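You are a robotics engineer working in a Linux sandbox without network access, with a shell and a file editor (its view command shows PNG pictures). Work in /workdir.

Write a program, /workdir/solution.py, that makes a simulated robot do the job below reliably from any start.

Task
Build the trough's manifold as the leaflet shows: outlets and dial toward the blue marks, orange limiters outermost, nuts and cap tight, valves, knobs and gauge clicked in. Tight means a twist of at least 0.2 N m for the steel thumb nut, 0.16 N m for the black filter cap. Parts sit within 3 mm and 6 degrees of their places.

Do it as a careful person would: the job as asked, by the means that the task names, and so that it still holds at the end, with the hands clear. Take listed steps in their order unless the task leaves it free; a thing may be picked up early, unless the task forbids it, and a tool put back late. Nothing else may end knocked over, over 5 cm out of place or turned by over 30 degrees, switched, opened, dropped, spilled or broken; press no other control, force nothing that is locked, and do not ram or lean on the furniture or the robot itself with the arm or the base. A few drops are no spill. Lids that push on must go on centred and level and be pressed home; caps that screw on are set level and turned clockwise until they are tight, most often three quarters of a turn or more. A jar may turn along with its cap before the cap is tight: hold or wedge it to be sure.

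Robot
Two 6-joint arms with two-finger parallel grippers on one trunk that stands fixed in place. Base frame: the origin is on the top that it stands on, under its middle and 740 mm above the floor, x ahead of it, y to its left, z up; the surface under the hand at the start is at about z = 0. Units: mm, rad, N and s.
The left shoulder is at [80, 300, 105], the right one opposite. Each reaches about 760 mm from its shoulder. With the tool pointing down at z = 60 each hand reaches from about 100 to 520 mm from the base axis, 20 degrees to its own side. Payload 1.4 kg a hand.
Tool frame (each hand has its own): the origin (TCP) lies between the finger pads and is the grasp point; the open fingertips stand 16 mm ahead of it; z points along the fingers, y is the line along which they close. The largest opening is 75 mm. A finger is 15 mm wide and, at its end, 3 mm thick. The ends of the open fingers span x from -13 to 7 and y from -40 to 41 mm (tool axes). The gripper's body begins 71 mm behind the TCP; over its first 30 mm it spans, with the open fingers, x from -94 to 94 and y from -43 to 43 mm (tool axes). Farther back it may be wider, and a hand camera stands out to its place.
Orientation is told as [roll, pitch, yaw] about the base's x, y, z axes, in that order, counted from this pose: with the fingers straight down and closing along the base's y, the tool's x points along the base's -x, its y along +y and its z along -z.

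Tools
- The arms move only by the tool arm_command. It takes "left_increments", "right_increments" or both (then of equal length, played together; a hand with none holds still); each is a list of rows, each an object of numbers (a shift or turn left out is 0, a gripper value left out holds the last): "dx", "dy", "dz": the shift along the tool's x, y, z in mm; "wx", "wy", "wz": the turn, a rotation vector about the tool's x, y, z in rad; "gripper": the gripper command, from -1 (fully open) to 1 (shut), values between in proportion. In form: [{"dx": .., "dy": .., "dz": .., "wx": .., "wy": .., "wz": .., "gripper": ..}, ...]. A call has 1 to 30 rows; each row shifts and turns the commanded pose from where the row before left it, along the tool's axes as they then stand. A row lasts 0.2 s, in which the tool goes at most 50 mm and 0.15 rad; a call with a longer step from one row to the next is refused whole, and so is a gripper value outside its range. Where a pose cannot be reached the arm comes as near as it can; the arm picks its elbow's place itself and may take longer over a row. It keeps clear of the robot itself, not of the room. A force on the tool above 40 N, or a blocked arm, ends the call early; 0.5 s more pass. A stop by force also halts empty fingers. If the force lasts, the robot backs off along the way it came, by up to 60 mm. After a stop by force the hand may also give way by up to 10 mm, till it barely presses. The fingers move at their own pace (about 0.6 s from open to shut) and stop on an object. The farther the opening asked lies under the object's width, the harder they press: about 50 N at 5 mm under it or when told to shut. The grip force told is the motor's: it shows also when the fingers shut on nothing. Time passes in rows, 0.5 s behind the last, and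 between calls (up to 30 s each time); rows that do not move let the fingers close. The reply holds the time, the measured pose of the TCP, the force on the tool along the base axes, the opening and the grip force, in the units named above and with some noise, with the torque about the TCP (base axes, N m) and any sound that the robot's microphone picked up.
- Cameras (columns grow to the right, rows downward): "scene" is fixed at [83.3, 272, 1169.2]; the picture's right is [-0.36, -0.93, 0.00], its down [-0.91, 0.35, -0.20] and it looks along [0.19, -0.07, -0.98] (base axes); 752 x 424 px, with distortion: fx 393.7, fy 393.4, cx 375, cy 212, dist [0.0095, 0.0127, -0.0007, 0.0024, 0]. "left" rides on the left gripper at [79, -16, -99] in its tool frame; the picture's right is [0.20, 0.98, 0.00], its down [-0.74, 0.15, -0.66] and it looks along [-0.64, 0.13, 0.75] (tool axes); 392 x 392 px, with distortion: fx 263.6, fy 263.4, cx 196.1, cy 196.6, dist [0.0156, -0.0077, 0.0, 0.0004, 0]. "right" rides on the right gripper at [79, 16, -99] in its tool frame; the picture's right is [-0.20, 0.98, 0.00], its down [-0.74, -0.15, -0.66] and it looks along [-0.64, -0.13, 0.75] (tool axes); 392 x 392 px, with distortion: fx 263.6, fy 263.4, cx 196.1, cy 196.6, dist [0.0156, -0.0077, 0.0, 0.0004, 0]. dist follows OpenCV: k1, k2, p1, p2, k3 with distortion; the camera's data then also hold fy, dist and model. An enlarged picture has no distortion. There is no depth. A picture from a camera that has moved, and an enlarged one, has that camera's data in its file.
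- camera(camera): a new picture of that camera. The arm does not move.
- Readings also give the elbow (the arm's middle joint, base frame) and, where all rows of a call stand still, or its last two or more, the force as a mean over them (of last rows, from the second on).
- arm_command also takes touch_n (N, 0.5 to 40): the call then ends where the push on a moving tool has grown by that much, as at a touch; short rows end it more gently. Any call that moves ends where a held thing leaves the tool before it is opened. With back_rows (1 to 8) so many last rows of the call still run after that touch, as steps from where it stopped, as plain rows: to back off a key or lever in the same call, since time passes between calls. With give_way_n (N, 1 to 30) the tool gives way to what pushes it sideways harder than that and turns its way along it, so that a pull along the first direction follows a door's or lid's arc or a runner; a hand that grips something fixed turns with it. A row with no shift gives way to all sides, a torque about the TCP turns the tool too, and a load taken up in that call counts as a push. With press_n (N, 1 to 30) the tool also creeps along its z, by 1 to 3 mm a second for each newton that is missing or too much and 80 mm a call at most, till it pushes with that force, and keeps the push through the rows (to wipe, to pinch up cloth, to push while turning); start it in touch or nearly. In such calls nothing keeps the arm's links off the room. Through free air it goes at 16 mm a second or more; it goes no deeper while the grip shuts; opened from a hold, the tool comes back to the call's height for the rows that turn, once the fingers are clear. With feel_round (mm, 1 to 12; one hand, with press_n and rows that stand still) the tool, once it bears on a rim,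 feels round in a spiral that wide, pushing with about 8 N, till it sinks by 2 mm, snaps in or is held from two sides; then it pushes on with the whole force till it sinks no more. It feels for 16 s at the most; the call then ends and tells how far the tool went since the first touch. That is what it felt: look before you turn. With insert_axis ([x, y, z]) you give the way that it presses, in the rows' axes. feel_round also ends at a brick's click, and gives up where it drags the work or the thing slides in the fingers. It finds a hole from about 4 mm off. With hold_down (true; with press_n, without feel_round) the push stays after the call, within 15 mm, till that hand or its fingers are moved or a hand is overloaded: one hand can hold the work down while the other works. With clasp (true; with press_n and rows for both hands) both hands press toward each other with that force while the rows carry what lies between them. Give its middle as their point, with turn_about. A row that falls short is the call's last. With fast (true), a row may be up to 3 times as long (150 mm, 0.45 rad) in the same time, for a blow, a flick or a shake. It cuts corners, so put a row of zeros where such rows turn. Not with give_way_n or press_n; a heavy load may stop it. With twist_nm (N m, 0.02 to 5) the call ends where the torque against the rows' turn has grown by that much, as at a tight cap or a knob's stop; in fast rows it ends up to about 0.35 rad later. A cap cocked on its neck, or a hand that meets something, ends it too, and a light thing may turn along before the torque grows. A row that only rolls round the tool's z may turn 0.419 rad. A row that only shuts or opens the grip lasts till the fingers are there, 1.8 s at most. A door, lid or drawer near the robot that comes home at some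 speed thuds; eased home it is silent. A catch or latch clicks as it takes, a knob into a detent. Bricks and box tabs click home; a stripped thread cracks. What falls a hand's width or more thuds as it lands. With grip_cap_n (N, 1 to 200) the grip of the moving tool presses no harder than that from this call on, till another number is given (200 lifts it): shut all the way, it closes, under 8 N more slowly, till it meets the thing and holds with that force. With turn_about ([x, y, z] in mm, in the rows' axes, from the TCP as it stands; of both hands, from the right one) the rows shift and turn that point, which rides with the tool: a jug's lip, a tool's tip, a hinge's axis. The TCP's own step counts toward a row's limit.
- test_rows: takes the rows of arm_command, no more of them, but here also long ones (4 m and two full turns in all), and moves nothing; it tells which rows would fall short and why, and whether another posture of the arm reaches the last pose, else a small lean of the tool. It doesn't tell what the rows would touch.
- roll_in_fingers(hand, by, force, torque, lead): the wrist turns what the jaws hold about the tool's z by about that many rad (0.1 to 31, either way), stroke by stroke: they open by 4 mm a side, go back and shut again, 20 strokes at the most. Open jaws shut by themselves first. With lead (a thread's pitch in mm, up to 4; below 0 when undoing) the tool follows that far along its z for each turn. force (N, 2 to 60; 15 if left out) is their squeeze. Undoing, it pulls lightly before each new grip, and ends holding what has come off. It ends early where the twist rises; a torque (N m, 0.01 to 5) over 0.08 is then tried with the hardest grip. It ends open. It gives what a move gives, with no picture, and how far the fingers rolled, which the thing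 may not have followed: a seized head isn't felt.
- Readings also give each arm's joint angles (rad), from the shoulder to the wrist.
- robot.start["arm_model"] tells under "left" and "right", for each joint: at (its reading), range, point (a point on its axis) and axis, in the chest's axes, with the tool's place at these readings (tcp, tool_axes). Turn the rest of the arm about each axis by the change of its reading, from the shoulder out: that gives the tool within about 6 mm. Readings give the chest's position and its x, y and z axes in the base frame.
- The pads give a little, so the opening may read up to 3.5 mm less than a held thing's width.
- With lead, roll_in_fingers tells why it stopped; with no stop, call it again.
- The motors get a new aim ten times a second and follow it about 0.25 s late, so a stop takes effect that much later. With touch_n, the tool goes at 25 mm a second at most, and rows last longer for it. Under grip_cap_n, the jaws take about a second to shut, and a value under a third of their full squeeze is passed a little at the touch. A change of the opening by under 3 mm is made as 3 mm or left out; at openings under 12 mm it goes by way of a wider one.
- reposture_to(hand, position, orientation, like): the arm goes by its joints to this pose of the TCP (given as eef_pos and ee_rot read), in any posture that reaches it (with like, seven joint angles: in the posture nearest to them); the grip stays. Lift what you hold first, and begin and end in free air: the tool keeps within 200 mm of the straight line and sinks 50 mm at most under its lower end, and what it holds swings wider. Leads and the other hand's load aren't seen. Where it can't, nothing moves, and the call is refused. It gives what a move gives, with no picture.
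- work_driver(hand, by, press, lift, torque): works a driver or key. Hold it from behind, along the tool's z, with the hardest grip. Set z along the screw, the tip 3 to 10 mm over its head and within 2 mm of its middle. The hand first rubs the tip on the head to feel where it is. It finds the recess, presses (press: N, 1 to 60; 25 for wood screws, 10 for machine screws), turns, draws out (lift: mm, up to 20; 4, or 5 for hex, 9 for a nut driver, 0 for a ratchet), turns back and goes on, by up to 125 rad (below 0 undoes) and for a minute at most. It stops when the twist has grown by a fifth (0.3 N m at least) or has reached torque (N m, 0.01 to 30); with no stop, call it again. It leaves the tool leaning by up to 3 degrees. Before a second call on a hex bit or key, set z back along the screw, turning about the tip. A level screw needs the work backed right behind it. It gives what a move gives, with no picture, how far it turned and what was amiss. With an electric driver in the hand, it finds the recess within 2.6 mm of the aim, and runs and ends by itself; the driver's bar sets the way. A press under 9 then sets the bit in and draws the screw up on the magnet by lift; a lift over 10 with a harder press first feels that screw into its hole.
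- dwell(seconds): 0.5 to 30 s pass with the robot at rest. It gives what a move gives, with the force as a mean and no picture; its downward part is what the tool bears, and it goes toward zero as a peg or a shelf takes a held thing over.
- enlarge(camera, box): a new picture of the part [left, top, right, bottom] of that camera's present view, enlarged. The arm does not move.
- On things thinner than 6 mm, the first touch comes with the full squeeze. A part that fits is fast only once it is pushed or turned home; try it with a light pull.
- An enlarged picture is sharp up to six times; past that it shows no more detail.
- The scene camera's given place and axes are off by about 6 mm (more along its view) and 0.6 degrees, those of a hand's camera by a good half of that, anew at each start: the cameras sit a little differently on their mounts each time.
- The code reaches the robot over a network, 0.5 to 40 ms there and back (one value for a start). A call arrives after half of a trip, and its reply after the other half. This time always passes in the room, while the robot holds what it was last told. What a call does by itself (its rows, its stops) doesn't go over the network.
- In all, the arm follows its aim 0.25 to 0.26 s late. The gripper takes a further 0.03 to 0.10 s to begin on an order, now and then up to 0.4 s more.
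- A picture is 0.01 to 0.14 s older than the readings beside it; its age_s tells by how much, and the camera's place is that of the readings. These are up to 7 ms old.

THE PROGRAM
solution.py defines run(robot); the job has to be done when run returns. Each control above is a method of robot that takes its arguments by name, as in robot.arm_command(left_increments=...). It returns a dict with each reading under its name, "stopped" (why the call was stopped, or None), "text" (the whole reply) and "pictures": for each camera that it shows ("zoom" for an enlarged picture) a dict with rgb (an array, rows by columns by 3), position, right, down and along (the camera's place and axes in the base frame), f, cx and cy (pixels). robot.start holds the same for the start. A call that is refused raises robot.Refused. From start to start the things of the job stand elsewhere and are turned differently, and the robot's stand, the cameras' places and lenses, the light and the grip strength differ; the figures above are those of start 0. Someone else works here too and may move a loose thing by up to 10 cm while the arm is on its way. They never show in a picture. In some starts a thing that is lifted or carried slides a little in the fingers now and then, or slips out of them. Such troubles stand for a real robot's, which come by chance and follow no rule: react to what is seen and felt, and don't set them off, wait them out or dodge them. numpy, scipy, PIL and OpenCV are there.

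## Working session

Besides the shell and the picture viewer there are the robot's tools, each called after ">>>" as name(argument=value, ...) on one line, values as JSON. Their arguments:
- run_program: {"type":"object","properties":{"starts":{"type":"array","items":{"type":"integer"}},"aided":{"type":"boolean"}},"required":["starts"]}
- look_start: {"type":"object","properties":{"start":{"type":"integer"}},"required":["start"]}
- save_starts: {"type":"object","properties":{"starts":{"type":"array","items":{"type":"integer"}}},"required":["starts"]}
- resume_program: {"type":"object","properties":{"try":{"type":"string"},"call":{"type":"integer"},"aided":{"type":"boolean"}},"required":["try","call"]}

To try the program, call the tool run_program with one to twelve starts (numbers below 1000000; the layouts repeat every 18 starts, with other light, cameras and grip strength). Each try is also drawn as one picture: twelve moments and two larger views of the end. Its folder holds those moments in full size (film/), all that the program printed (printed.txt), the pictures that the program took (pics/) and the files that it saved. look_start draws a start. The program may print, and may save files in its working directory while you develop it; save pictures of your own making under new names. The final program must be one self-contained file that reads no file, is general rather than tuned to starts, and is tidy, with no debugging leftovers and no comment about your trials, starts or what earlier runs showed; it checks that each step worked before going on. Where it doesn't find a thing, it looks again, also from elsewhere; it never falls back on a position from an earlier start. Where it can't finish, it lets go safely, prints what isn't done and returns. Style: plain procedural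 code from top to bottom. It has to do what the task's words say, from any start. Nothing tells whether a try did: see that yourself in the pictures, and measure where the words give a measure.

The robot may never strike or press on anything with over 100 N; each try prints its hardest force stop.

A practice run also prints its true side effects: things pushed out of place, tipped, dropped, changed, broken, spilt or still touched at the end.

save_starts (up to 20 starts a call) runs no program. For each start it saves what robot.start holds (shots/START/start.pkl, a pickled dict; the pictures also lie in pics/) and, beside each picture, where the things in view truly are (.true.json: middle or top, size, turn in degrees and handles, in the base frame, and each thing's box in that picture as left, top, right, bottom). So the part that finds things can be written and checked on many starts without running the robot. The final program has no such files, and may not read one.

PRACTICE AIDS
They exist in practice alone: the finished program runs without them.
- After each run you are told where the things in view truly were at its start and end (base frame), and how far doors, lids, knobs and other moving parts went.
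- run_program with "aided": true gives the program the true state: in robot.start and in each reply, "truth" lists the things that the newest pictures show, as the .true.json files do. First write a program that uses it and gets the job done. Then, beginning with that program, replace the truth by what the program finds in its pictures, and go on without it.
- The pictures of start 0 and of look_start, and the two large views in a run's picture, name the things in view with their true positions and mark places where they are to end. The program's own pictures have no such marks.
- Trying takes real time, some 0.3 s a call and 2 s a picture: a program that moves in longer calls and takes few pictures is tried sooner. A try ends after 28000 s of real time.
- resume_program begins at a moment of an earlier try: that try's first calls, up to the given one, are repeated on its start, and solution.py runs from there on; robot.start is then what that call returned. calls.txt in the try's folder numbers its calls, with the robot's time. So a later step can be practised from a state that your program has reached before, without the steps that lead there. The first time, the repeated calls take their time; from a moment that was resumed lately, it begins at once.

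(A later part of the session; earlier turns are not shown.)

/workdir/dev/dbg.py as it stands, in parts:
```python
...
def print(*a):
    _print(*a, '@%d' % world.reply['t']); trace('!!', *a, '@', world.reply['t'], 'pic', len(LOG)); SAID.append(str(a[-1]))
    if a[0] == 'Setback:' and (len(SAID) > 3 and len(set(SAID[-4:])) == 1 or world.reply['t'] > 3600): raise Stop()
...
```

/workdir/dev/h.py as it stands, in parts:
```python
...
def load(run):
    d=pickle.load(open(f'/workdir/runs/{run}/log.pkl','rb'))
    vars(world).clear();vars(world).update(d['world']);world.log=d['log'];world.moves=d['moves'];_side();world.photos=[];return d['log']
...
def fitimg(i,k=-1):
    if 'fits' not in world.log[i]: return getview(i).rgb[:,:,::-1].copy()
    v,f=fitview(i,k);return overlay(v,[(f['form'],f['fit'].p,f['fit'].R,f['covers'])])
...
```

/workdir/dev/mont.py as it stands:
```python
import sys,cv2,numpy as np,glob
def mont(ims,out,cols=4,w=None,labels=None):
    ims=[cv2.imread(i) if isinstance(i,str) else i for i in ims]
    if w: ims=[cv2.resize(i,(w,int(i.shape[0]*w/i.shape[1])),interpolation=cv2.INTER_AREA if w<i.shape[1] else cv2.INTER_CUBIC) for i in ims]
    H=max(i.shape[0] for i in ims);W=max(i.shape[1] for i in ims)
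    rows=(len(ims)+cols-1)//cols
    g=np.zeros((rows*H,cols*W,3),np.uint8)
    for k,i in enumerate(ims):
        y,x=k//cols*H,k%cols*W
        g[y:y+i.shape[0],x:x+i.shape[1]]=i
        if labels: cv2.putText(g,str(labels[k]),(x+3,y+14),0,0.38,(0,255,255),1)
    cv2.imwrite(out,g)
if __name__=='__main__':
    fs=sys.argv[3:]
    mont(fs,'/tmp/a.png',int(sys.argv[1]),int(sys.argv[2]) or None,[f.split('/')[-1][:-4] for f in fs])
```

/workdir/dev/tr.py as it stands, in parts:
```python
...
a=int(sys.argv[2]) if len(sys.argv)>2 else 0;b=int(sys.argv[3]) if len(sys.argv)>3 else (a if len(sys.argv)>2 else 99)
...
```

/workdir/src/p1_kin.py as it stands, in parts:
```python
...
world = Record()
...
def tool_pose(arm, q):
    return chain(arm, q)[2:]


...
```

View /tmp/a.png

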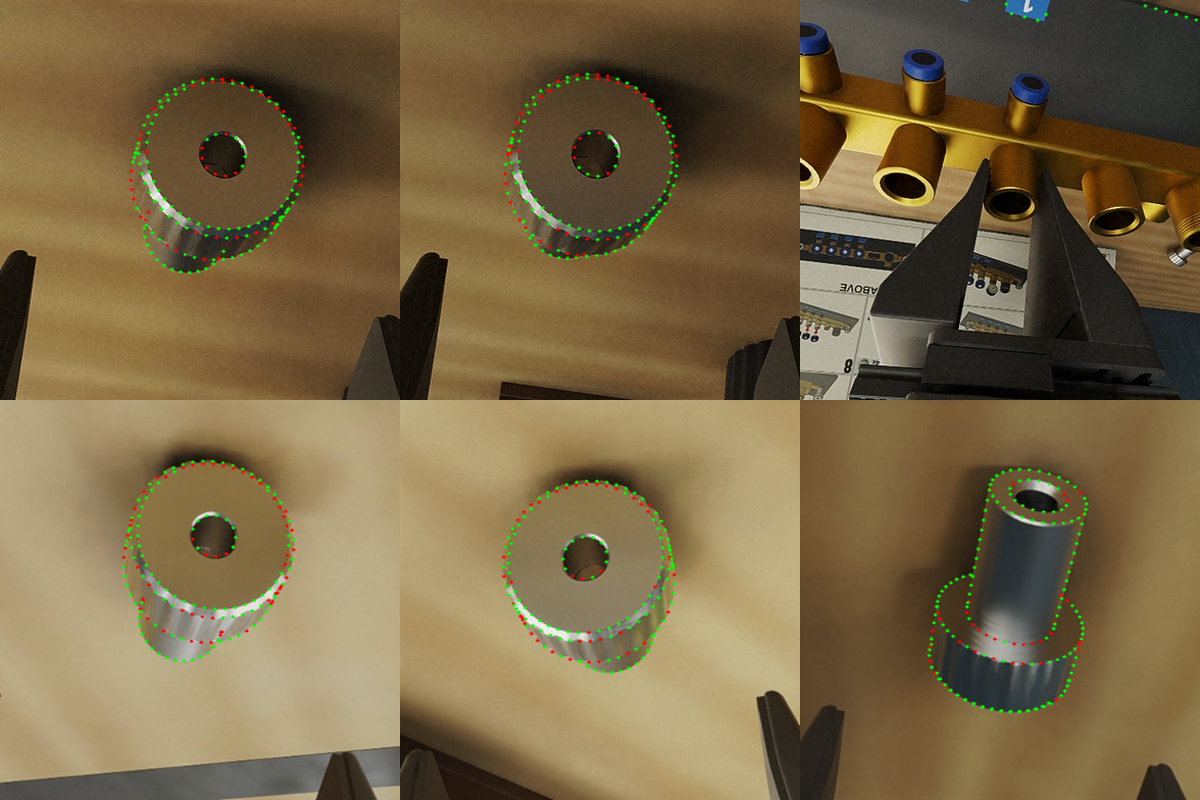

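```bash
cd /workdir; export OMP_NUM_THREADS=1 OPENBLAS_NUM_THREADS=1; cat > /tmp/v.py <<'E'
exec(open('/workdir/dev/h.py').read())
load('036_start50'); ims=[fitimg(i) for i in (380,460,293,361,362)]
for m in world.moves:
    if 1600<m['t']<1609: print(m['t'],m['right_eef_pos'],m['right_ee_rot'],m['reads'][1],m['aims'][1])
load('036_start53'); ims+=[fitimg(i) for i in (156,159)]
for m in world.moves:
    if 255<m['t']<310: print(m['t'],m['left_joint angles'],m['reads'][0],m['aims'][0], m['stopped']) if abs(m['reads'][0][0]-.8)>.1 else print(m['t'],m['right_joint angles'],m['reads'][1],m['aims'][1], m['stopped'])
load('036_start41')
for m in world.moves[-8:]:
    print(m['t'],m['left_joint angles'],m['reads'][0],m['aims'][0], m['stopped'])
mont(ims,'/tmp/a.png',4,330,['']*7)
E
python /tmp/v.py; python dev/tr.py 036_start53 0 0 | cut -c1-600
```

```text
1600.2 [163.6, -407.2, 282.1] [0.018, -0.78, -0.85] [-0.79 -0.75  1.73  1.38  0.03  0.05] [-0.79 -0.76  1.74  1.39  0.03  0.03]
1606.4 [492.9, -148.6, 79.8] [-0.061, 0.0, 1.358] [ 0.43  0.88  0.75  1.47  0.04 -0.93] [ 0.42  0.88  0.79  1.45  0.03 -0.94]
1607.4 [493.2, -148.6, 79.9] [-0.061, -0.002, 1.358] [ 0.43  0.88  0.75  1.47  0.03 -0.93] [ 0.42  0.88  0.79  1.45  0.03 -0.94]
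259.5 [1.028, 0.78, 0.0, 0.696, 1.276, 0.864, 1.749] [ 1.03  0.78  0.69  1.28 -0.71  1.75] [ 1.03  0.77  0.71  1.26 -0.71  1.75] None
264.6 [-0.813, -0.733, 0.0, 1.707, 1.475, 1.597, -0.019] [-0.82 -0.73  1.71  1.48  0.02 -0.02] [-0.8  -0.75  1.75  1.46  0.01 -0.03] None
268.7 [0.658, 0.789, 0.0, 0.845, 1.208, 1.772, 0.611] [-0.66  0.79  0.85  1.21 -0.2  -0.61] [-0.65  0.83  0.8   1.22 -0.22 -0.61] None
269.7 [0.66, 0.789, 0.0, 0.845, 1.21, 1.772, 0.611] [-0.66  0.79  0.84  1.21 -0.2  -0.61] [-0.65  0.83  0.8   1.22 -0.22 -0.61] None
271.1 [0.656, 0.855, 0.0, 0.84, 1.122, 1.773, 0.6] [-0.66  0.86  0.84  1.12 -0.2  -0.6 ] [-0.63  0.87  0.86  1.09 -0.21 -0.59] None
273.8 [0.654, 0.853, 0.0, 0.843, 1.121, 1.768, 0.592] [-0.65  0.85  0.84  1.12 -0.2  -0.59] [-0.63  0.87  0.86  1.09 -0.21 -0.59] None
274.5 [0.653, 0.853, 0.0, 0.845, 1.119, 1.768, 0.592] [-0.65  0.85  0.85  1.12 -0.2  -0.59] [-0.63  0.87  0.86  1.09 -0.21 -0.59] None
277.2 [0.649, 0.85, 0.0, 0.85, 1.114, 1.761, 0.597] [-0.65  0.85  0.85  1.12 -0.19 -0.6 ] [-0.63  0.87  0.86  1.09 -0.21 -0.59] None
277.9 [0.649, 0.855, 0.0, 0.843, 1.119, 1.761, 0.597] [-0.65  0.85  0.84  1.12 -0.19 -0.6 ] [-0.63  0.87  0.86  1.09 -0.21 -0.59] None
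280.7 [0.646, 0.846, 0.0, 0.859, 1.105, 1.754, 0.593] [-0.65  0.85  0.86  1.1  -0.18 -0.59] [-0.63  0.87  0.86  1.09 -0.21 -0.59] None
281.4 [0.639, 0.85, 0.0, 0.853, 1.098, 1.773, 0.588] [-0.64  0.85  0.85  1.1  -0.2  -0.59] [-0.63  0.87  0.86  1.09 -0.21 -0.59] None
284.1 [0.616, 0.897, 0.0, 0.873, 1.061, 1.81, 0.579] [-0.62  0.9   0.87  1.06 -0.24 -0.58] [-0.63  0.87  0.86  1.09 -0.21 -0.59] None
285.4 [0.618, 0.901, 0.0, 0.867, 1.059, 1.801, 0.581] [-0.62  0.9   0.87  1.06 -0.23 -0.58] [-0.62  0.89  0.87  1.07 -0.23 -0.58] None
286.9 [0.618, 0.846, 0.0, 0.873, 1.045, 1.813, 0.576] [-0.62  0.84  0.88  1.04 -0.24 -0.58] [-0.62  0.77  0.84  1.01 -0.24 -0.58] None
287.9 [0.618, 0.846, 0.0, 0.873, 1.047, 1.815, 0.578] [-0.62  0.84  0.88  1.04 -0.24 -0.58] [-0.62  0.77  0.84  1.01 -0.24 -0.58] None
289.5 [0.901, 0.499, 0.0, 1.258, 1.196, 1.89, 0.892] [-0.9   0.5   1.26  1.19 -0.32 -0.89] [-0.9   0.44  1.24  1.19 -0.32 -0.9 ] None
290.5 [0.901, 0.499, 0.0, 1.258, 1.196, 1.89, 0.89] [-0.9   0.5   1.26  1.2  -0.32 -0.89] [-0.9   0.44  1.24  1.19 -0.32 -0.9 ] None
292.8 [0.901, 0.499, 0.0, 1.26, 1.196, 1.89, 0.89] [-0.9   0.5   1.26  1.2  -0.32 -0.89] [-0.9   0.44  1.24  1.19 -0.32 -0.9 ] None
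294.1 [0.628, 0.778, 0.0, 0.892, 1.089, 1.813, 0.586] [-0.63  0.78  0.89  1.09 -0.24 -0.59] [-0.63  0.76  0.84  1.05 -0.22 -0.59] None
295.1 [0.628, 0.778, 0.0, 0.892, 1.089, 1.815, 0.586] [-0.63  0.78  0.89  1.09 -0.24 -0.59] [-0.63  0.76  0.84  1.05 -0.22 -0.59] None
296.7 [0.62, 0.923, 0.0, 0.768, 1.136, 1.813, 0.585] [-0.62  0.92  0.77  1.14 -0.24 -0.58] [-0.62  0.91  0.71  1.13 -0.23 -0.6 ] None
299.4 [0.616, 0.951, 0.0, 0.745, 1.145, 1.81, 0.588] [-0.62  0.95  0.75  1.14 -0.24 -0.59] [-0.62  0.91  0.71  1.13 -0.23 -0.6 ] None
300.1 [0.618, 0.955, 0.0, 0.724, 1.161, 1.803, 0.588] [-0.62  0.96  0.72  1.16 -0.23 -0.59] [-0.62  0.91  0.71  1.13 -0.23 -0.6 ] None
302.8 [0.621, 0.956, 0.0, 0.74, 1.152, 1.799, 0.592] [-0.62  0.96  0.74  1.15 -0.23 -0.59] [-0.62  0.91  0.71  1.13 -0.23 -0.6 ] None
304.0 [0.623, 0.962, 0.0, 0.737, 1.152, 1.801, 0.592] [-0.62  0.96  0.74  1.15 -0.23 -0.59] [-0.62  0.94  0.71  1.12 -0.24 -0.59] None
304.7 [0.621, 0.96, 0.0, 0.742, 1.143, 1.799, 0.592] [-0.62  0.96  0.74  1.14 -0.23 -0.59] [-0.62  0.95  0.71  1.12 -0.24 -0.59] None
306.0 [0.621, 0.96, 0.0, 0.749, 1.141, 1.799, 0.592] [-0.62  0.96  0.75  1.14 -0.23 -0.59] [-0.62  0.95  0.71  1.12 -0.24 -0.59] None
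307.3 [0.621, 1.091, 0.0, 0.297, 1.375, 1.798, 0.592] [-0.62   nan   nan   nan -0.23 -0.59] [-0.62  0.87  0.75  1.14 -0.23 -0.59] None
308.3 [0.62, 1.096, 0.0, 0.286, 1.382, 1.798, 0.592] [-0.62   nan   nan   nan -0.23 -0.59] [-0.62  0.87  0.75  1.14 -0.23 -0.59] None
886.7 [0.639, 0.48, 0.0, 1.503, 1.145, 1.545, 0.199] [-0.64  0.48  1.5   1.14  0.03 -0.2 ] [-0.65  0.5   1.5   1.13  0.03 -0.15] None
888.4 [0.724, 0.452, 0.0, 1.541, 1.126, 1.541, -0.499] [-0.73  0.45  1.54  1.13  0.03  0.5 ] [-0.73  0.45  1.56  1.11  0.03  0.55] None
889.4 [0.726, 0.452, 0.0, 1.559, 1.115, 1.541, -0.538] [-0.73  0.45  1.56  1.12  0.03  0.54] [-0.73  0.45  1.56  1.11  0.03  0.55] None
890.7 [0.724, 0.442, 0.0, 1.417, 1.271, 1.543, -0.538] [-0.73  0.44  1.42  1.27  0.03  0.54] [-0.72  0.42  1.41  1.28  0.03  0.54] None
891.7 [0.724, 0.442, 0.0, 1.414, 1.271, 1.543, -0.538] [-0.72  0.44  1.41  1.27  0.03  0.54] [-0.72  0.42  1.41  1.28  0.03  0.54] None
892.9 [0.724, 0.442, 0.0, 1.414, 1.271, 1.543, -0.538] [-0.72  0.44  1.41  1.27  0.03  0.54] [-0.72  0.42  1.41  1.28  0.03  0.54] None
896.6 [-0.702, 1.063, 0.0, 0.319, 1.449, 1.349, -0.665] [0.7  1.06 0.33 1.44 0.22 0.67] [0.71 0.99 0.49 1.37 0.23 0.67] None
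897.6 [-0.703, 1.063, 0.0, 0.319, 1.45, 1.351, -0.665] [0.7   nan  nan  nan 0.22 0.67] [0.71 0.99 0.49 1.37 0.23 0.67] None

== 00pipe 259.5 pipe left 2.5 [483.1 -17.1 0.] 0 0 24 24 259.5; #156see pipe [-2. -3. 1.6] 0.73 0.83 124; ~ ~ ~ ~ down [-8.2 10.1 11.5]; g24.6 #157h[-1.1,5.6,0.9]26,0.7 h #159s[0.0,0.0,0.0]0.0,0 !! Setback: the board is not where it had been @ 290.5 pic 160; h ~ ~ halted None ["left hand out of reach, approached as far as the arm can: row 1 (row 1: the arm can't take that pose from this posture; short by 0.0 mm and 0.07 rad)"] [-0.62, 0.96, 0.75, 1.14, -0.23, -0.59]; !! _again; photograph(before.p); ~~~~~~~~~~^^^^^^^^^^; File "solution.py", line 1645, in photograph; sweep(arm, bench_cells(poin
```

View /tmp/a.png

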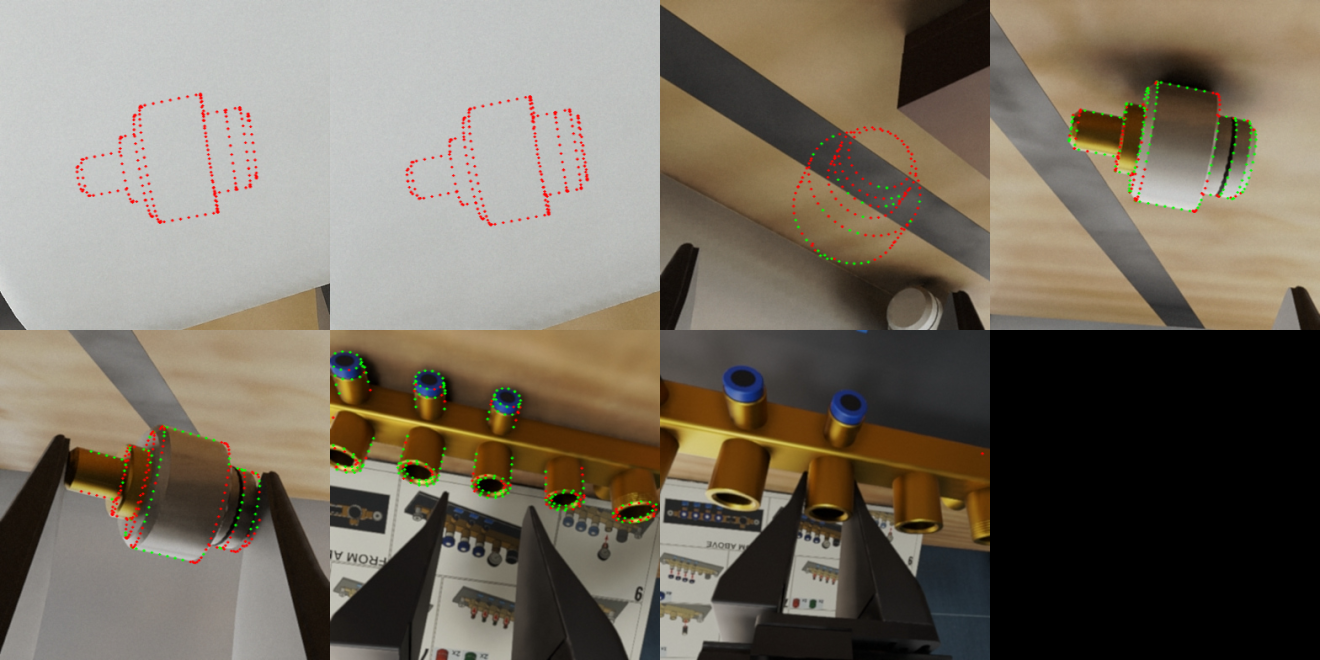

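```bash
cd /workdir; export OMP_NUM_THREADS=1 OPENBLAS_NUM_THREADS=1; cat > /tmp/v.py <<'E'
exec(open('/workdir/dev/h.py').read())
np.set_printoptions(precision=3)
load('036_start53')
a=world.arms[0]
for m in world.moves:
    if 286<m['t']<310: 
        print(m['t'],m['left_eef_pos'],m['left_ee_rot'],m['left_contact_force'],m['left_grip_width'],tool_pose(a.told,m['aims'][0])[0],m['aims'][0], [l for l in m['text'].split('\n') if not l.startswith(('left_','right_','t:','chest'))])
load('036_start41');a=world.arms[0]
for m in world.moves[-3:]:
        print(m['t'],m['left_eef_pos'],m['left_ee_rot'],m['left_contact_force'],m['left_grip_width'],tool_pose(a.told,m['aims'][0])[0],m['aims'][0], [l for l in m['text'].split('\n') if not l.startswith(('left_','right_','t:','chest'))])
import glob
# how well does solve agree with the told joint angles, by elbow
rows=[]
for r in ('036_start36','036_start74','036_start46','036_start48'):
    load(r)
    for m in world.moves:
        for k,n in enumerate(('left','right')):
            j=m[n+'_joint angles']; rows.append([j[3],*(m['reads'][k]-[-j[0],j[1],j[3],j[4],0,0])[1:4],*(m['reads'][k]-m['aims'][k])])
rows=np.array(rows)
for lo,hi in ((0,.5),(.5,.6),(.6,.7),(.7,.8),(.8,1),(1,1.5),(1.5,3)):
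    s=rows[(rows[:,0]>=lo)&(rows[:,0]<hi)]; print(lo,len(s),np.nanmean(s[:,1:4],0),np.nanstd(s[:,1:4],0),np.nanmean(s[:,4:],0),np.nanstd(s[:,4:],0))
E
python /tmp/v.py
```

```text
286.9 [496.2, 10.9, 65.3] [-0.014, -0.445, 0.009] [7.8, -6.0, -4.1] 24.6 [507.558   1.996 117.721] [-0.618  0.766  0.844  1.015 -0.242 -0.582] ["left joints allow a turn about the tool's z of: [2.618, -1.396]"]
287.9 [496.2, 10.9, 65.1] [-0.014, -0.445, 0.009] [3.9, -3.0, -5.7] 24.6 [507.558   1.996 117.721] [-0.618  0.766  0.844  1.015 -0.242 -0.582] []
289.5 [334.3, -14.2, 106.5] [0.052, -0.367, 0.012] [4.9, -5.6, -5.0] 24.6 [336.684 -18.74  135.489] [-0.903  0.441  1.239  1.19  -0.321 -0.903] ["left joints allow a turn about the tool's z of: [3.142, -1.047]"]
290.5 [334.3, -14.1, 106.2] [0.053, -0.365, 0.012] [2.6, -3.5, -5.0] 24.6 [336.684 -18.74  135.489] [-0.903  0.441  1.239  1.19  -0.321 -0.903] []
292.8 [334.3, -14.0, 106.2] [0.053, -0.365, 0.012] [2.7, -2.9, -4.0] 24.6 [336.684 -18.74  135.489] [-0.903  0.441  1.239  1.19  -0.321 -0.903] []
294.1 [482.8, 12.7, 90.7] [-0.023, -0.449, 0.011] [-7.8, 4.4, -9.1] 24.6 [493.575  -4.462 117.317] [-0.635  0.763  0.84   1.053 -0.217 -0.589] ["left joints allow a turn about the tool's z of: [2.618, -1.396]"]
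295.1 [483.4, 13.4, 90.7] [-0.022, -0.45, 0.012] [-4.8, 2.5, -8.4] 24.6 [493.575  -4.462 117.317] [-0.635  0.763  0.84   1.053 -0.217 -0.589] []
296.7 [493.0, 10.9, 53.3] [0.023, -0.393, -0.002] [-8.3, 6.8, -8.8] 24.6 [502.839  -0.887  75.569] [-0.622  0.914  0.711  1.126 -0.227 -0.595] ["left joints allow a turn about the tool's z of: [2.618, -1.396]"]
299.4 [495.1, 11.4, 45.2] [0.026, -0.38, 0.004] [-1.2, 1.0, -6.9] 24.6 [502.839  -0.887  75.569] [-0.622  0.914  0.711  1.126 -0.227 -0.595] ["left joints allow a turn about the tool's z of: [2.618, -1.396]"]
300.1 [494.1, 9.7, 49.3] [0.021, -0.377, 0.002] [-5.1, 2.7, -6.9] 24.6 [502.839  -0.887  75.569] [-0.622  0.914  0.711  1.126 -0.227 -0.595] ["left joints allow a turn about the tool's z of: [2.618, -1.396]"]
302.8 [492.3, 8.2, 44.2] [0.021, -0.37, 0.002] [1.7, -1.2, -6.2] 24.6 [502.839  -0.887  75.569] [-0.622  0.914  0.711  1.126 -0.227 -0.595] ["left joints allow a turn about the tool's z of: [2.618, -1.396]"]
304.0 [491.7, 7.1, 43.1] [0.023, -0.37, -0.002] [-7.5, 6.0, -7.4] 24.6 [502.875   1.626  59.674] [-0.621  0.944  0.714  1.125 -0.236 -0.593] ["left joints allow a turn about the tool's z of: [2.618, -1.396]"]
304.7 [493.1, 7.1, 42.0] [0.019, -0.372, 0.002] [-3.1, 1.9, -5.9] 24.6 [502.519   1.881  54.952] [-0.621  0.953  0.714  1.125 -0.236 -0.593] ["left joints allow a turn about the tool's z of: [2.618, -1.396]"]
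306.0 [492.2, 7.8, 39.9] [0.023, -0.368, 0.0] [2.0, -1.2, 1.6] 39.7 [502.519   1.881  54.952] [-0.621  0.953  0.714  1.125 -0.236 -0.593] ["left hand out of reach, approached as far as the arm can: row 1 (row 1: the arm can't take that pose from this posture; short by 0.0 mm and 0.07 rad)", "left joints allow a turn about the tool's z of: [2.618, -1.396]"]
307.3 [506.5, -2.9, 92.5] [-0.035, -0.436, 0.023] [-0.1, -0.2, -1.4] 39.7 [495.526   5.415  87.551] [-0.621  0.866  0.749  1.14  -0.23  -0.592] ["left joints allow a turn about the tool's z of: [0.0, -1.396]"]
308.3 [507.1, -2.3, 92.5] [-0.035, -0.436, 0.023] [0.1, -0.5, -1.2] 39.7 [495.526   5.415  87.551] [-0.621  0.866  0.749  1.14  -0.23  -0.592] []
892.9 [334.1, 80.8, 91.2] [-0.018, -0.028, -1.262] [0.1, 0.7, -1.6] 35.8 [333.507  81.745 100.087] [-0.724  0.42   1.407  1.284  0.029  0.54 ] []
896.6 [464.2, 629.0, 97.1] [0.026, -0.379, -0.003] [2.1, 1.1, 1.4] 35.8 [460.707 626.299  90.955] [0.706 0.99  0.486 1.37  0.232 0.675] ["left joints allow a turn about the tool's z of: [1.396, 0.0]"]
897.6 [463.3, 629.8, 96.5] [0.024, -0.375, 0.0] [0.5, 0.1, 0.3] 35.8 [460.707 626.299  90.955] [0.706 0.99  0.486 1.37  0.232 0.675] []
0 2 [ 0.002 -0.004  0.003] [0.    0.    0.001] [-0.004  0.016 -0.045  0.02   0.009  0.008] [0.    0.    0.001 0.001 0.001 0.001]
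0.5 4 [-0.  0. -0.] [0.001 0.002 0.001] [-0.005 -0.003 -0.014  0.004  0.003 -0.012] [0.004 0.002 0.007 0.008 0.011 0.01 ]
0.6 48 [ 0. -0.  0.] [0.002 0.003 0.002] [-0.     0.006 -0.008  0.005  0.    -0.001] [0.004 0.019 0.019 0.011 0.006 0.006]
0.7 110 [ 0.    -0.001  0.001] [0.002 0.003 0.002] [-0.006 -0.007  0.004 -0.005 -0.004  0.015] [0.052 0.017 0.017 0.017 0.05  0.167]
0.8 102 [ 0. -0.  0.] [0.001 0.002 0.002] [-0.    -0.009  0.007 -0.002 -0.001 -0.001] [0.003 0.015 0.012 0.009 0.005 0.005]
1 555 [ 0. -0.  0.] [0.001 0.001 0.001] [ 0.001 -0.005 -0.    -0.    -0.001  0.012] [0.037 0.037 0.041 0.022 0.021 0.2  ]
1.5 7097 [-0. -0.  0.] [0.001 0.001 0.001] [-0.002 -0.002 -0.001 -0.002 -0.001  0.001] [0.042 0.028 0.024 0.018 0.028 0.097]
```

```bash
cd /workdir; export OMP_NUM_THREADS=1 OPENBLAS_NUM_THREADS=1; python dev/tr.py 036_start44 5 8 | cut -c1-2500; echo; python dev/tr.py 036_start40 17 | cut -c1-3500; echo;  python dev/tr.py 036_start74 0 8 | sed 's/idle \[[^]]*\]; //g' | cut -c1-2500; grep -B6 -A3 'no free way' runs/036_start48/trace.txt | cut -c1-200
```

```text
== 05limiter 1326.9 limiter right 3.0 [485.3 -222.2 0.] 0 0 0 0 1326.9; #288see limiter [0.1 5.4 0.8] 0.94 0.91 143; ~ ~ down [-0.4 1.6 0.]; g14.4 #289h[0.6,1.7,-0.5]21,0.93 h ~ #297found limiter [138.9 -3.7 0.] 0 [(0, 10), (0, 10), (0, 10), (0, 10), (0, 12)]; limiter left 3.0 [138.9 -3.7 0.] 0 0 0 0 1370.5; #298see limiter [-1.4 0.5 -1.2] 0.94 0.87 144; ~ down [0.3 -0.1 0.5]; g14.4 h h s ~ h s entry [6.]; #304s[-1.4,0.6,1.6]0.85,210 #305see limiter [1. 0. -1.9] 0.77 0.37 79; stands [0.3 -0.1 0.] 26.0 0.4 0.4; 
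== 06limiter 1402.2 limiter right 2.0 [492.1 -98.6 0.] 0 0 20 20 1402.2; #306see limiter [2.3 1.9 1.1] 0.86 0.99 103; ~ ~ ~ down [0.1 0.1 -0.5]; g14.4 #307h[-2.4,-0.2,2.3]22,0.8 h #309s[0.3,1.3,1.9]0.88,210 ~ ~ h s ~ entry [11.5]; #312s[-0.1,2.0,2.7]0.87,213 #313see limiter [0.9 0. -0.5] 0.57 0.2 26; stands [0.2 -0.3 0.5] 26.5 0.4 0.5; 
== 07limiter 1446.0 limiter right 2.2 [239.4 -283.8 0.] 0 0 10 10 1446.0; #314see limiter [4.3 3.5 -0.4] 0.93 0.87 148; ~ down [-0. 1. 0.3]; g14.4 h h #317s[-1.9,-0.0,1.1]0.88,196 ~ h s ~ entry [7.6]; #320s[-1.0,-0.3,2.3]0.86,171 #321see limiter [-0.8 -0.2 -1.5] 0.8 0.41 94; stands [-0.5 -0.4 -0.3] 25.7 1.2 0.3; 
== 08limiter 1479.7 limiter right 2.0 [591.9 -208.3 0.] 0 0 20 20 1479.7; #322see limiter [1.6 2.7 2.1] 0.87 0.92 105; ~ ~ down [2.4 -0.2 0.4]; g14.4 #323h[-2.4,-0.4,2.2]23,0.82 h #325s[-0.3,1.0,3.0]0.85,199 ~ h s ~ entry [4.1]; stir; entry [4.]; h s ~ h s ~ ~ entry [3.9]; stir; entry [4.]; #332s[0.6,0.7,2.5]0.76,203 #333see limiter [3.7 -2. 1.6] 0.35 0.32 28; stands [0.3 -1.5 6.2] 32.2 0.3 0.2; #334s[1.1,0.0,3.1]0.76,170 #335see limiter [0.1 4.3 -2.5] 0.25 0.23 25; stands [-1.1 2.9 4.6] 30.6 0.2 0.6; #336s[-0.5,0.2,2.5]0.73,173 #337see limiter [4.6 -0.1 2.5] 0.35 0.42 28; stands [0.6 -0.1 7.9] 33.9 0.5 0.2; !! Setback: the limiter does not sit in its place @ 1547.5 pic 338; #382s[1.9,-0.6,2.4]0.79,186 #383see limiter [-1.2 2.2 7.] 0.2 0.28 26; stands [-1.3 2.1 7.4] 33.4 0.2 0.4; #384s[0.2,1.3,2.2]0.72,151 #385see limiter [6.7 3.1 2.7] 0.24 0.32 14; stands [1.7 4.2 9.4] 35.4 0.4 -0.0; !! Setback: the limiter does not sit in its place @ 1729.4 pic 386; #428s[2.0,-1.1,2.0]0.77,197 #429see limiter [-1.2 -1.2 1.] 0.24 0.32 33; stands [-1.1 -1.3 0.4] 26.4 0.6 0.5; #430s[0.2,1.3,1.6]0.73,151 #431see limiter [-1.2 2. 7.8] 0.26 0.42 21;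 stands [-0.4 2. 6.6] 32.6 1.0 0.2; !! Setback: the limiter does not sit in its place @ 1910.8 pic 432; #475s[-2.3,-1.1,2.0]0.78,205 #476see limiter [-2.7 -0.8 6.1] 0.24 0.66 32; stands [-2.7 -0.8 6.4] 32.4 1.0 0.5; #477s[1.8,-0.1,2.6]0.72,169 #478see limiter [3.9 1.5 2.4] 0.3 0.32 16; stands [0.4 1.5 6.5] 32.5 0.3 0.5; !! Setback: the limiter does not sit in its place @ 2089.6 pic 479; !! NOT DONE 10 limiter @ 2089.6 pic 479;


== 17gauge 2294.3 gauge left 2.3 [342.4 503. 11.6] 91 0 11 80 2294.3; #612see gauge [-0.4 -2.4 -0.4] 0.74 0.95 139; ~ down [0. -1.3 -0.7]; g38.8 #613h[1.7,-1.0,-0.3]8,0.8 h #615s[-3.7,-0.8,1.8]0.75,146 ~ h s ~ entry [6.3]; #618s[-2.1,-2.3,2.8]0.77,196 #619see gauge [0.7 -1.5 -1.2] 0.75 0.69 125; stands [-0.2 -0.4 0.5] 46.5 0.2 -39.3; dial -0.72 0.0; #621s[-2.1,-1.8,2.1]0.81,138 #622see gauge [-0.1 0.1 -2.] 0.73 0.91 95; stands [-0.1 0.1 -1.9] 44.6 0.7 -38.4; gauge left 0.88 -0.15 -2.46 -2.456 -2.472; ~ down [0.6 -0.6 0.9]; g19.4 heard: snap; pressed 20 True 0.2; #623s[-2.2,-2.4,2.2]0.8,109 #624see gauge [-0.4 -1.1 -1.2] 0.74 0.78 93; stands [-0.5 -0.3 0.4] 45.0 0.5 179.4; #625s[-2.3,-2.5,3.1]0.79,118 #626see gauge [1.6 -0.5 -2.6] 0.74 0.47 112; stands [0.2 -0.4 -0.7] 44.2 0.6 179.2; dial 0.7 0.13; !! Setback: the dial does not face the marks @ 2363.3 pic 628; #628s[-2.4,-1.1,2.9]0.87,173 #629see gauge [1.9 -0.4 -1.6] 0.78 0.44 119; stands [0.2 -0.3 0.6] 44.8 0.5 -0.6; dial -0.71 0.18; #631s[-2.4,-0.7,2.0]0.76,127 #632see gauge [-0.8 1.4 -1.7] 0.73 0.9 95; stands [-0.6 0.1 0.1] 44.9 0.6 -0.3; gauge left 1.56 -0.3 -3.13 -3.131 -3.136; ~ down [1. -0.6 -0.8]; g19.4 heard: pop; pressed 34 False 3.2; #633s[-1.9,-2.5,2.2]0.79,121 #634see gauge [0.4 -0.9 0.1] 0.67 0.88 85; stands [0.2 -0.1 1.3] 46.2 0.6 -179.6; #635s[-1.9,-2.1,3.0]0.84,138 #636see gauge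 [1.3 -0.3 -1.5] 0.77 0.57 126; stands [0.1 -0.1 -0.] 46.1 0.3 -179.6; dial 0.74 0.0; !! Setback: the dial does not face the marks @ 2402.2 pic 638; #638s[-2.3,-0.8,2.7]0.85,140 #639see gauge [1.6 -0.2 -1.4] 0.83 0.71 145; stands [0.1 -0.1 0.1] 46.3 0.3 0.2; dial -0.77 0.0; #641s[-1.5,-1.7,2.0]0.82,105 #642see gauge [0.6 -0.1 -0.8] 0.65 0.76 82; stands [0.6 0.1 -0.5] 45.7 0.8 0.5; gauge left -1.57 -0.15 3.14 3.138 3.133; ~ down [0.3 -0.4 0.8]; g19.4 heard: snap; pressed 20 True 0.5; #643s[-2.5,-1.7,1.5]0.81,106 #644see gauge [-0.3 0.8 -2.4] 0.73 0.89 97; stands [-0.2 0.1 -1.1] 44.6 0.3 -179.9; #645s[-2.8,-0.9,2.3]0.8,101 #646see gauge [1.2 -0.3 -2.3] 0.74 0.45 98; stands [0.2 -0.4 -0.8] 43.9 0.8 179.5; dial 0.66 0.68;


== 00pipe 267.0 pipe left 3.0 [449.8 287.5 0.] 0 0 0 0 267.0; #192see pipe [-2.2 -1. 0.4] 0.8 0.88 125; ~ ~ ~ ~ down [-3.2 5. -12.]; halted stopped in row 1 (left hand): the force on the tool passed its limit at 40 N (the readings are from after the stop); the commanded pose is now the measured one [] [-0.0, 0.61, 1.24, 1.25, -0.08, -0.01]; g0.0 !! Setback: the fingers missed the pipe @ 295.5 pic 193; #197pipe [0.41, 0.59, 0.42, 0.36, 0.36, 0.34] [448.8 286.7 -0.]; pipe left 2.8 [448.8 286.7 -0.] 0 0 0 0 338.3; #201see pipe [-0.8 -0.5 0.3] 0.76 0.86 117; ~ ~ ~ ~ halted stopped in row 3 (left hand): the arm was blocked (hand on something outside); the commanded pose is now the measured one [] [0.0, 0.62, 1.23, 1.3, -0.05, -0.01]; !! Setback: stopped in row 3 (left hand): the arm was blocked (hand on something outside); the commanded pose is now the measured one @ 377.0 pic 202; pipe left 2.5 [448.1 286.1 0.3] 0 0 0 0 381.3; #202see pipe [0.5 -0.3 0.9] 0.78 0.86 127; ~ ~ down [-1.2 -0.7 -0.7]; g24.8 h h #205s[-2.5,-0.4,2.1]0.86,34 ~ h #207s[0.2,0.2,0.3]0.89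,42 ~ entry [3.9 4.5]; depth [24.7 24.6]; #208s[0.3,0.8,-1.3]0.84,43 #209lug [-0.4 1.4 0.9] 0.77 41; #210s[-0.2,0.8,0.2]0.88,42 #211lug [0.5 0.8 -0.1] 0.85 50; 
== 01nut 421.4 nut left 2.3 [185.9 268.2 7.3] 77 77 12 7 421.4; #212see nut [-1.6 1.2 0.9] 0.74 0.91 79; ~ down [-0.2 -1.1 1.]; g23.5 h h ~ #226found nut [127.6 35.7 7.5] 77 [(77, 9), (77, 7)]; nut left 3.0 [127.6 35.7 7.5] 78 0 28 50 455.6; #227see nut [0. -2.7 -0.7] 0.72 0.27 118; !! Setback: the nut is not where it had been @ 479.0 pic 228; #242found nut [128.1 34. 7.4] 77 [(77, 8), (77, 6)]; nut left 2.9 [128.1 34. 7.4] 78 0 38 40 494.6; #243see nut [-0.7 0. -0.8] 0.78 0.31 107; ~ down [0.1 1.5 -0.4]; g23.3 #244h[-0.8,1.4,-0.4]8,0.74 h s ~ h s ~ entry [-0.4]; stir; entry [5.5]; depth [10.6]; screw nut left 25; #249s[-1.8,0.5,-1.0]0.87,103 #250see nut [2.2 2.4 4.1] 0.26 0.74 45; stands [1.1 0.2 9.4] 20.9 1.2 0.3; #251s[-2.8,-0.7,0.5]0.89,72 #252see nut [2.6 -0.1 2.1] 0.28 0.33 34; stands [2.6 -0.2 2.2] 13.7 0.2 -0.2; #253s[-1.4,3.2,-0.8]0.83,55 #254see nut [4.8 3.1 -2.5] 0.26 0.71 33; stands [1.5 2. 8.9] 20.4 0.6 -0.2; !! Setback: the nut does not sit in its place @ 567.6 pic 255; #270found nut [408. 441.3 33.] 180 [(180, 9), (180, 9)]; nut left 2.0 [566.6 524.8 7.3] 77 77 43 43 586.6; #271see nut [2.5 -3.2 -2.2] 0.88 0.67 128; ~ down [3.4 -0. 3.]; g23.6 h h ~ #278found nut [122.2 662.8 7.3] 77 [(77, 8), (77, 8)]; nut left 1.7 [122.2 662.8 7.3] 77 0 22 55 665.4; #279see nut [-0.2 -2.8 -0.9] 0.74 0.46 120; ~ down [-0. 0.1 1.8]; g23.5 h h s ~ h #284s[-0.5,2.7,2.1]0.83,66 ~ entry [7.5]; depth [11.8]; screw nut left 25; #285s[-1.5,0.4,-1.0]0.82,102 #286see nut [-0.9 -0.3 0.2] 0.76 0.83 134; stands [-0.7 0.2 -1.] 10.5 0.2 -0.3; ~ down [1.4 -0.2 0.3]; g24.0 g23.6 g23.5 g24.0 g23.6 ~ g23.6 ~ g23.5 g23.6 ~ g23.6 g23.5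 g24.0 g23.8 ~ g23.6 T37/30 ~ g23.5 T21/31 T33/45 T20/31 T17/22 #287s[-1.6,1.2,-0.1]0.85,78 #288see nut [-0.7 -0.4 1.] 0.74 0.86 129; stands [-0.4 -0.6 0.3] 4.6 0.1 -0.2; 
== 02nut 940.2 nut left 1.1 [408. 441.3 33.] 180 100 55 25 940.2; #289see nut [-0.6 -3.2 0.3] 0.79 0.19 98; !! Setback: the nut is not where it had been @ 964.3 pic 290; #311found nut [405.9 439.2 33.] 180 [(180, 13), (0, 11), (180, 9)]; nut left 1.1 [405.9 439.2 33.] 180 100 40 40 990.7; #312see nut [0.3 0.7 -1.9] 0.87 0.9 125; ~ down [0.7 -1. 1.5]; g13.9 #313h[-1.3,-0.9,-0.8]8,0.9 h ~ #329found nut [461.4 266.6 7.4] 77 [(77, 9), (77, 7)]; nut left 2.5 [461.4 266.6 7.4] 78 0 23 55 1081.3; #330see nut [-1.8 -0.2 -1.2] 0.75 0.46 123; ~ ~ down [-1. 0.4 1.]; g23.5 #331h[0.3,1.2,-0.6]10,0.77 #332h[-2.0,0.3,1.3]23,0.74 #333s[-1.2,0.4,3.2]0.89,73 ~ h s ~ ~ entry [2.2]; stir; entry [9.]; depth [9.9]; screw nut left 26; #336s[0.1,1.7,-0.3]0.86,106 #337see nut [-0.7 -0.5 -1.1] 0.82 0.88 141; stands [-0.6 -0.6 -1.4] 10.1 0.1 -0.5; ~ down [-0.2 -0.3 -0.7]; ~ g24.0 ~ g23.5 g23.3 g23.5 ~ g23.8 ~ g23.8 g23.6 ~ g23.5 ~ g24.0 ~ g23.6 ~ g23.5 ~ g23.8 g23.8 T30/44 T29/44 #338s[0.4,0.9,1.7]0.92,101 #339see nut [-1.4 -0.9 -0.5] 0.73 0.8 121; stands [-0.5 -0.1 2.4] 6.7 0.3 -0.2; 
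== 03filter 1389.6 filter left 3.0 [343.5 541.1 0.] 0 0 0 0 1389.6; #340see filter [-1.7 -0. -0.1] 0.89 0.81 105; ~ down [-1.3 -0.6 -0.5]; g17.9 #341h[-0.3,-1.6,-0.4]25,0.9 h #343s[-2.9,0.9,1.8]0.75,148 ~ h s ~ ~ entry [5.9]; depth [18.4]; #346s[-2.7,0.7,1.7]0.7,107 #347see filter [-0.5 0.6 -0.8] 0.76 0.74 75; stands [-0.3 0.7 -1.3] 24.7 0.2 -0.4; 
== 04cap 1426.0 cap left 3.0 [273.5 618.8 0.] 0 0 0 0 1426.0; #348see cap [1.3 -0.9 -0.3] 0.92 0.93 154; ~ down [1.5 0. 2.1]; g35.9 #349h[-0.2,-1.3,-0.5]3,0.91 h #351s[-3.4,0.6,2.6]0.71,129 ~ h s ~ entry [4.4]; screw cap left 31; #354s[-2.5,1.8,1.3]0.86,95 #355see cap [0.5 0.7 -0.8] 0.9 0.96 157; stands [-0. 0.4 0.5] 49.2 0.2 -0.6; ~ down [0.7 -0.9 0.7]; g35.9 g36.0 g36.2 g36.0 ~ g36.2 T17/12 ~ g36.2 T25/38 T36/49 #356s[-2.0,0.3,1.3]0.84,87 #357see cap [0.4 0.7 -0.9] 0.88 0.95 152; stands [-0. 0.5 0.3] 44.8 0.1 -0.2; 
== 05limiter 1574.7 limiter left 3.0 [219.5 142.7 0.] 0 0 0 0 1574.7; #358see limiter [0. 0.2 -0.1] 0.96 0.91 144; ~ down [-0. 0.7 0.3]; g0.0 !! Setback: the fingers missed the limiter @ 1585.4 pic 359; #362found limiter [187.8 101.2 0.] 0 [(0, 10), (0, 11)]; limiter left 3.0 [187.8 101.2 0.] 0 0 0 0 1597.8; #363see limiter [2.4 -0.4 -0.3] 0.94 0.92 146; ~ ~ down [-0.7 -0.5 0.9]; g14.5 h h #366s[-2.1,2.4,0.6]0.89,247 ~ h s ~ entry [4.]; stir; entry [7.2]; s #370see limiter [0.1 -0.1 -0.9] 0.9 0.67 104; stands [0.1 -0.1 -0.9] 25.1 0.8 -0.6; 
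== 06limiter 1640.0 limiter left 3.0 [337.9 -28.9 0.] 0 0 0 0 1640.0; #371see limiter [0.7 1.1 -1.] 0.9 0.89 137; ~ down [-0.5 -0.4 -0.5]; g14.5 h h #374s[-1.5,1.6,1.0]0.89,271 ~ h s ~ entry [6.1]; #377s[-1.8,2.2,1.5]0.87,241 #378see limiter [0.8 0.4 -1.9] 0.78 0.44 82; stands [0.2 0.3 -0.2] 25.8 0.5 -0.4; 
== 07limiter 1670.1 limiter left 2.7 [324.1 -128.3 0.] 0 0 0 0 1670.1; #379see limiter [-0.8 0.8 -1.4] 0.95 0.89 142; ~ down [0.4 -0.8 -0.7]; g14.5 #380h[-0.2,-1.8,-0.8]19,0.91 h #382s[-1.3,1.9,1.3]0.88,265 ~ h s ~ entry [4.5]; #385s[-1.8,1.5,1.6]0.86,241 #386see limiter [0.5 -0.2 -1.4] 0.79 0.37 71; stands [0.2 -0.3 -0.6] 25.4 0.6 -0.3; 
== 08limiter 1707.4 limiter right 1.6 [577.7 -82.5 0.] 0 0 30 30 1707.4; #387see limiter [2.3 2.6 -0.7] 0.91 0.95 108; ~ ~ down [-1.8 0.5 2.]; g14.5 h h #390s[-1.5,0.7,1.1]0.84,99 ~ h s ~ ~ entry [5.9]; #393s[0.0,0.1,2.4]0.83,127 #394see limiter [-0.6 0.6 -2.3] 0.93 0.49 119; stands [-0.6 0.5 -1.1] 24.9 0.6 0.1;
#306  see valve [ 1.3 -0.5  1. ] 0.78 0.94 124
  settled [-1.7  1.3 -0.5] [10.  6. -3. -4.  6. -3.]
  settled [0.1 0.1 0.1] [ 4. -3.  3. -3.  4. -3.]
  down [-0.1  0.3  0. ]
  gripped valve 22.3 45.3
#307  held [-0.3 -0.   0.3] [ 1. -5. -5.] 0.75 112 22.3
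!! Setback: no free way for the right arm @ 1372.7 pic 308
#308  held [-0. -0.  0.] [ 0.  0. -0.] 0.77 113 22.3
  settled [-0.4 -0.  -0.9] [-1.  4. -0. -3. -2.  3.]
#310#310#310#310#310#310#310#310#310#310#310#310#312#312#312#312#312#312#312#312#312#312#312#312#313#313#313#313#313#313#313#313#313#313#313#313#314#314#314#314#314#314#314#314#314#314#314#314#315#315
```

```bash
cd /workdir; export OMP_NUM_THREADS=1 OPENBLAS_NUM_THREADS=1; cat > /tmp/v.py <<'E'
exec(open('/workdir/dev/h.py').read())
load('036_start44'); ims=[fitimg(i) for i in (331,333,335,337)]
load('036_start40'); ims+=[fitimg(i) for i in (620,627,630,637,640,647)]
for m in world.moves:
    if 2382<m['t']<2398: print(m['t'],m['left_eef_pos'],m['left_contact_force'],m['left_grip_width'], [l for l in m['text'].split('\n') if not l.startswith(('left','right','t:','chest'))])
load('036_start74'); ims+=[fitimg(i) for i in (248,250)]
for m in world.moves:
    if 530<m['t']<556: print(m['t'],m['left_eef_pos'],m['left_contact_force'],m['left_grip_width'], [l for l in m['text'].split('\n') if not l.startswith(('left','right','t:','chest'))])
mont(ims,'/tmp/a.png',4,330,['']*12)
E
python /tmp/v.py; grep -A14 '#247' runs/036_start74/trace.txt | cut -c1-150
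```

```text
2386.6 [337.2, 326.5, 106.7] [-0.3, -0.6, -1.2] 19.4 ['heard: pop']
2387.7 [337.1, 326.7, 105.4] [-0.1, 0.0, 8.6] 19.4 []
2388.7 [336.7, 327.3, 104.7] [-0.4, -0.5, 14.5] 19.4 []
2389.6 [336.2, 327.6, 103.4] [-0.7, 0.3, 20.9] 19.4 []
2390.3 [335.2, 327.4, 99.7] [0.3, -0.8, 22.2] 19.4 []
2391.1 [334.6, 327.5, 98.6] [0.1, -0.4, 28.8] 19.4 []
2391.8 [334.4, 326.8, 98.3] [-2.4, -0.2, 29.7] 19.4 []
2393.8 [336.1, 326.7, 105.0] [-1.8, 0.3, -0.8] 19.4 []
2394.5 [336.6, 326.6, 108.2] [0.3, -0.2, -1.2] 19.4 []
2395.3 [336.5, 326.0, 107.3] [0.7, 0.0, 0.4] 19.4 []
2396.2 [336.2, 326.3, 107.2] [-0.7, 0.5, 0.2] 30.3 []
2397.6 [336.9, 325.4, 147.2] [-2.0, 0.0, -1.7] 30.3 []
530.2 [276.5, 202.0, 118.0] [0.1, -0.6, 1.1] 23.3 ['stops so far: 2, the hardest at 40 N']
534.5 [305.0, 453.8, 103.4] [0.8, -0.5, 0.7] 23.3 ['stops so far: 2, the hardest at 40 N']
535.5 [305.0, 453.8, 103.4] [0.0, -1.3, -0.1] 23.3 ['stops so far: 2, the hardest at 40 N']
536.9 [328.3, 446.0, 76.5] [-0.5, -1.5, 0.8] 23.3 ['stops so far: 2, the hardest at 40 N']
539.6 [327.0, 442.4, 72.1] [-0.3, -0.2, -0.9] 23.3 ['stops so far: 2, the hardest at 40 N']
540.7 [327.4, 441.8, 72.5] [0.1, 0.9, -1.2] 23.3 ['stops so far: 2, the hardest at 40 N']
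543.4 [328.1, 442.5, 75.5] [-1.5, -1.2, -1.0] 23.3 ['stops so far: 2, the hardest at 40 N']
544.7 [329.9, 441.6, 68.3] [-2.8, -2.8, 4.0] 23.3 ['stops so far: 2, the hardest at 40 N']
545.6 [331.1, 441.2, 67.7] [-1.5, 0.4, 5.9] 23.3 ['stops so far: 2, the hardest at 40 N']
551.0 [331.5, 443.0, 63.5] [1.6, -4.0, -0.7] 23.3 ['stops so far: 2, the hardest at 40 N']
551.7 [331.6, 442.9, 61.9] [1.5, -2.9, 0.6] 23.3 ['stops so far: 2, the hardest at 40 N']
552.6 [332.8, 442.6, 56.8] [-0.2, 0.0, 2.3] 23.3 ['stops so far: 2, the hardest at 40 N']
553.5 [332.3, 443.0, 55.5] [-0.5, -0.4, 1.3] 34.3 ['stops so far: 2, the hardest at 40 N']
554.8 [334.6, 444.2, 99.6] [0.5, 1.5, -2.0] 34.3 ['stops so far: 2, the hardest at 40 N']
555.8 [334.6, 444.4, 99.6] [0.0, 1.0, -2.0] 34.3 ['stops so far: 2, the hardest at 40 N']
#247#247  held [-0.   0.2 -0.2] [-5. -4. -4.] 0.67 77 23.3
#248  site [ 1.2 -0.9  0.2] [ 6.  1. -7.] 0.91 51
  settled [ 0.4 -0.1  0.5] [-0. -1. -0.  0.  2. -5.]
  entry [-0.4]
  stir
  entry [5.5]
  depth [10.6]
screw nut left 25
#249  site [-1.8  0.5 -1. ] [-0.  4.  6.] 0.87 103
#250  see nut [2.2 2.4 4.1] 0.26 0.74 45
  stands [1.1 0.2 9.4] 20.9 1.2 0.3
#251  site [-2.8 -0.7  0.5] [-1.  3.  2.] 0.89 72
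#252  see nut [ 2.6 -0.1  2.1] 0.28 0.33 34
  stands [ 2.6 -0.2  2.2] 13.7 0.2 -0.2
#253  site [-1.4  3.2 -0.8] [-1.  1.  5.] 0.83 55
```

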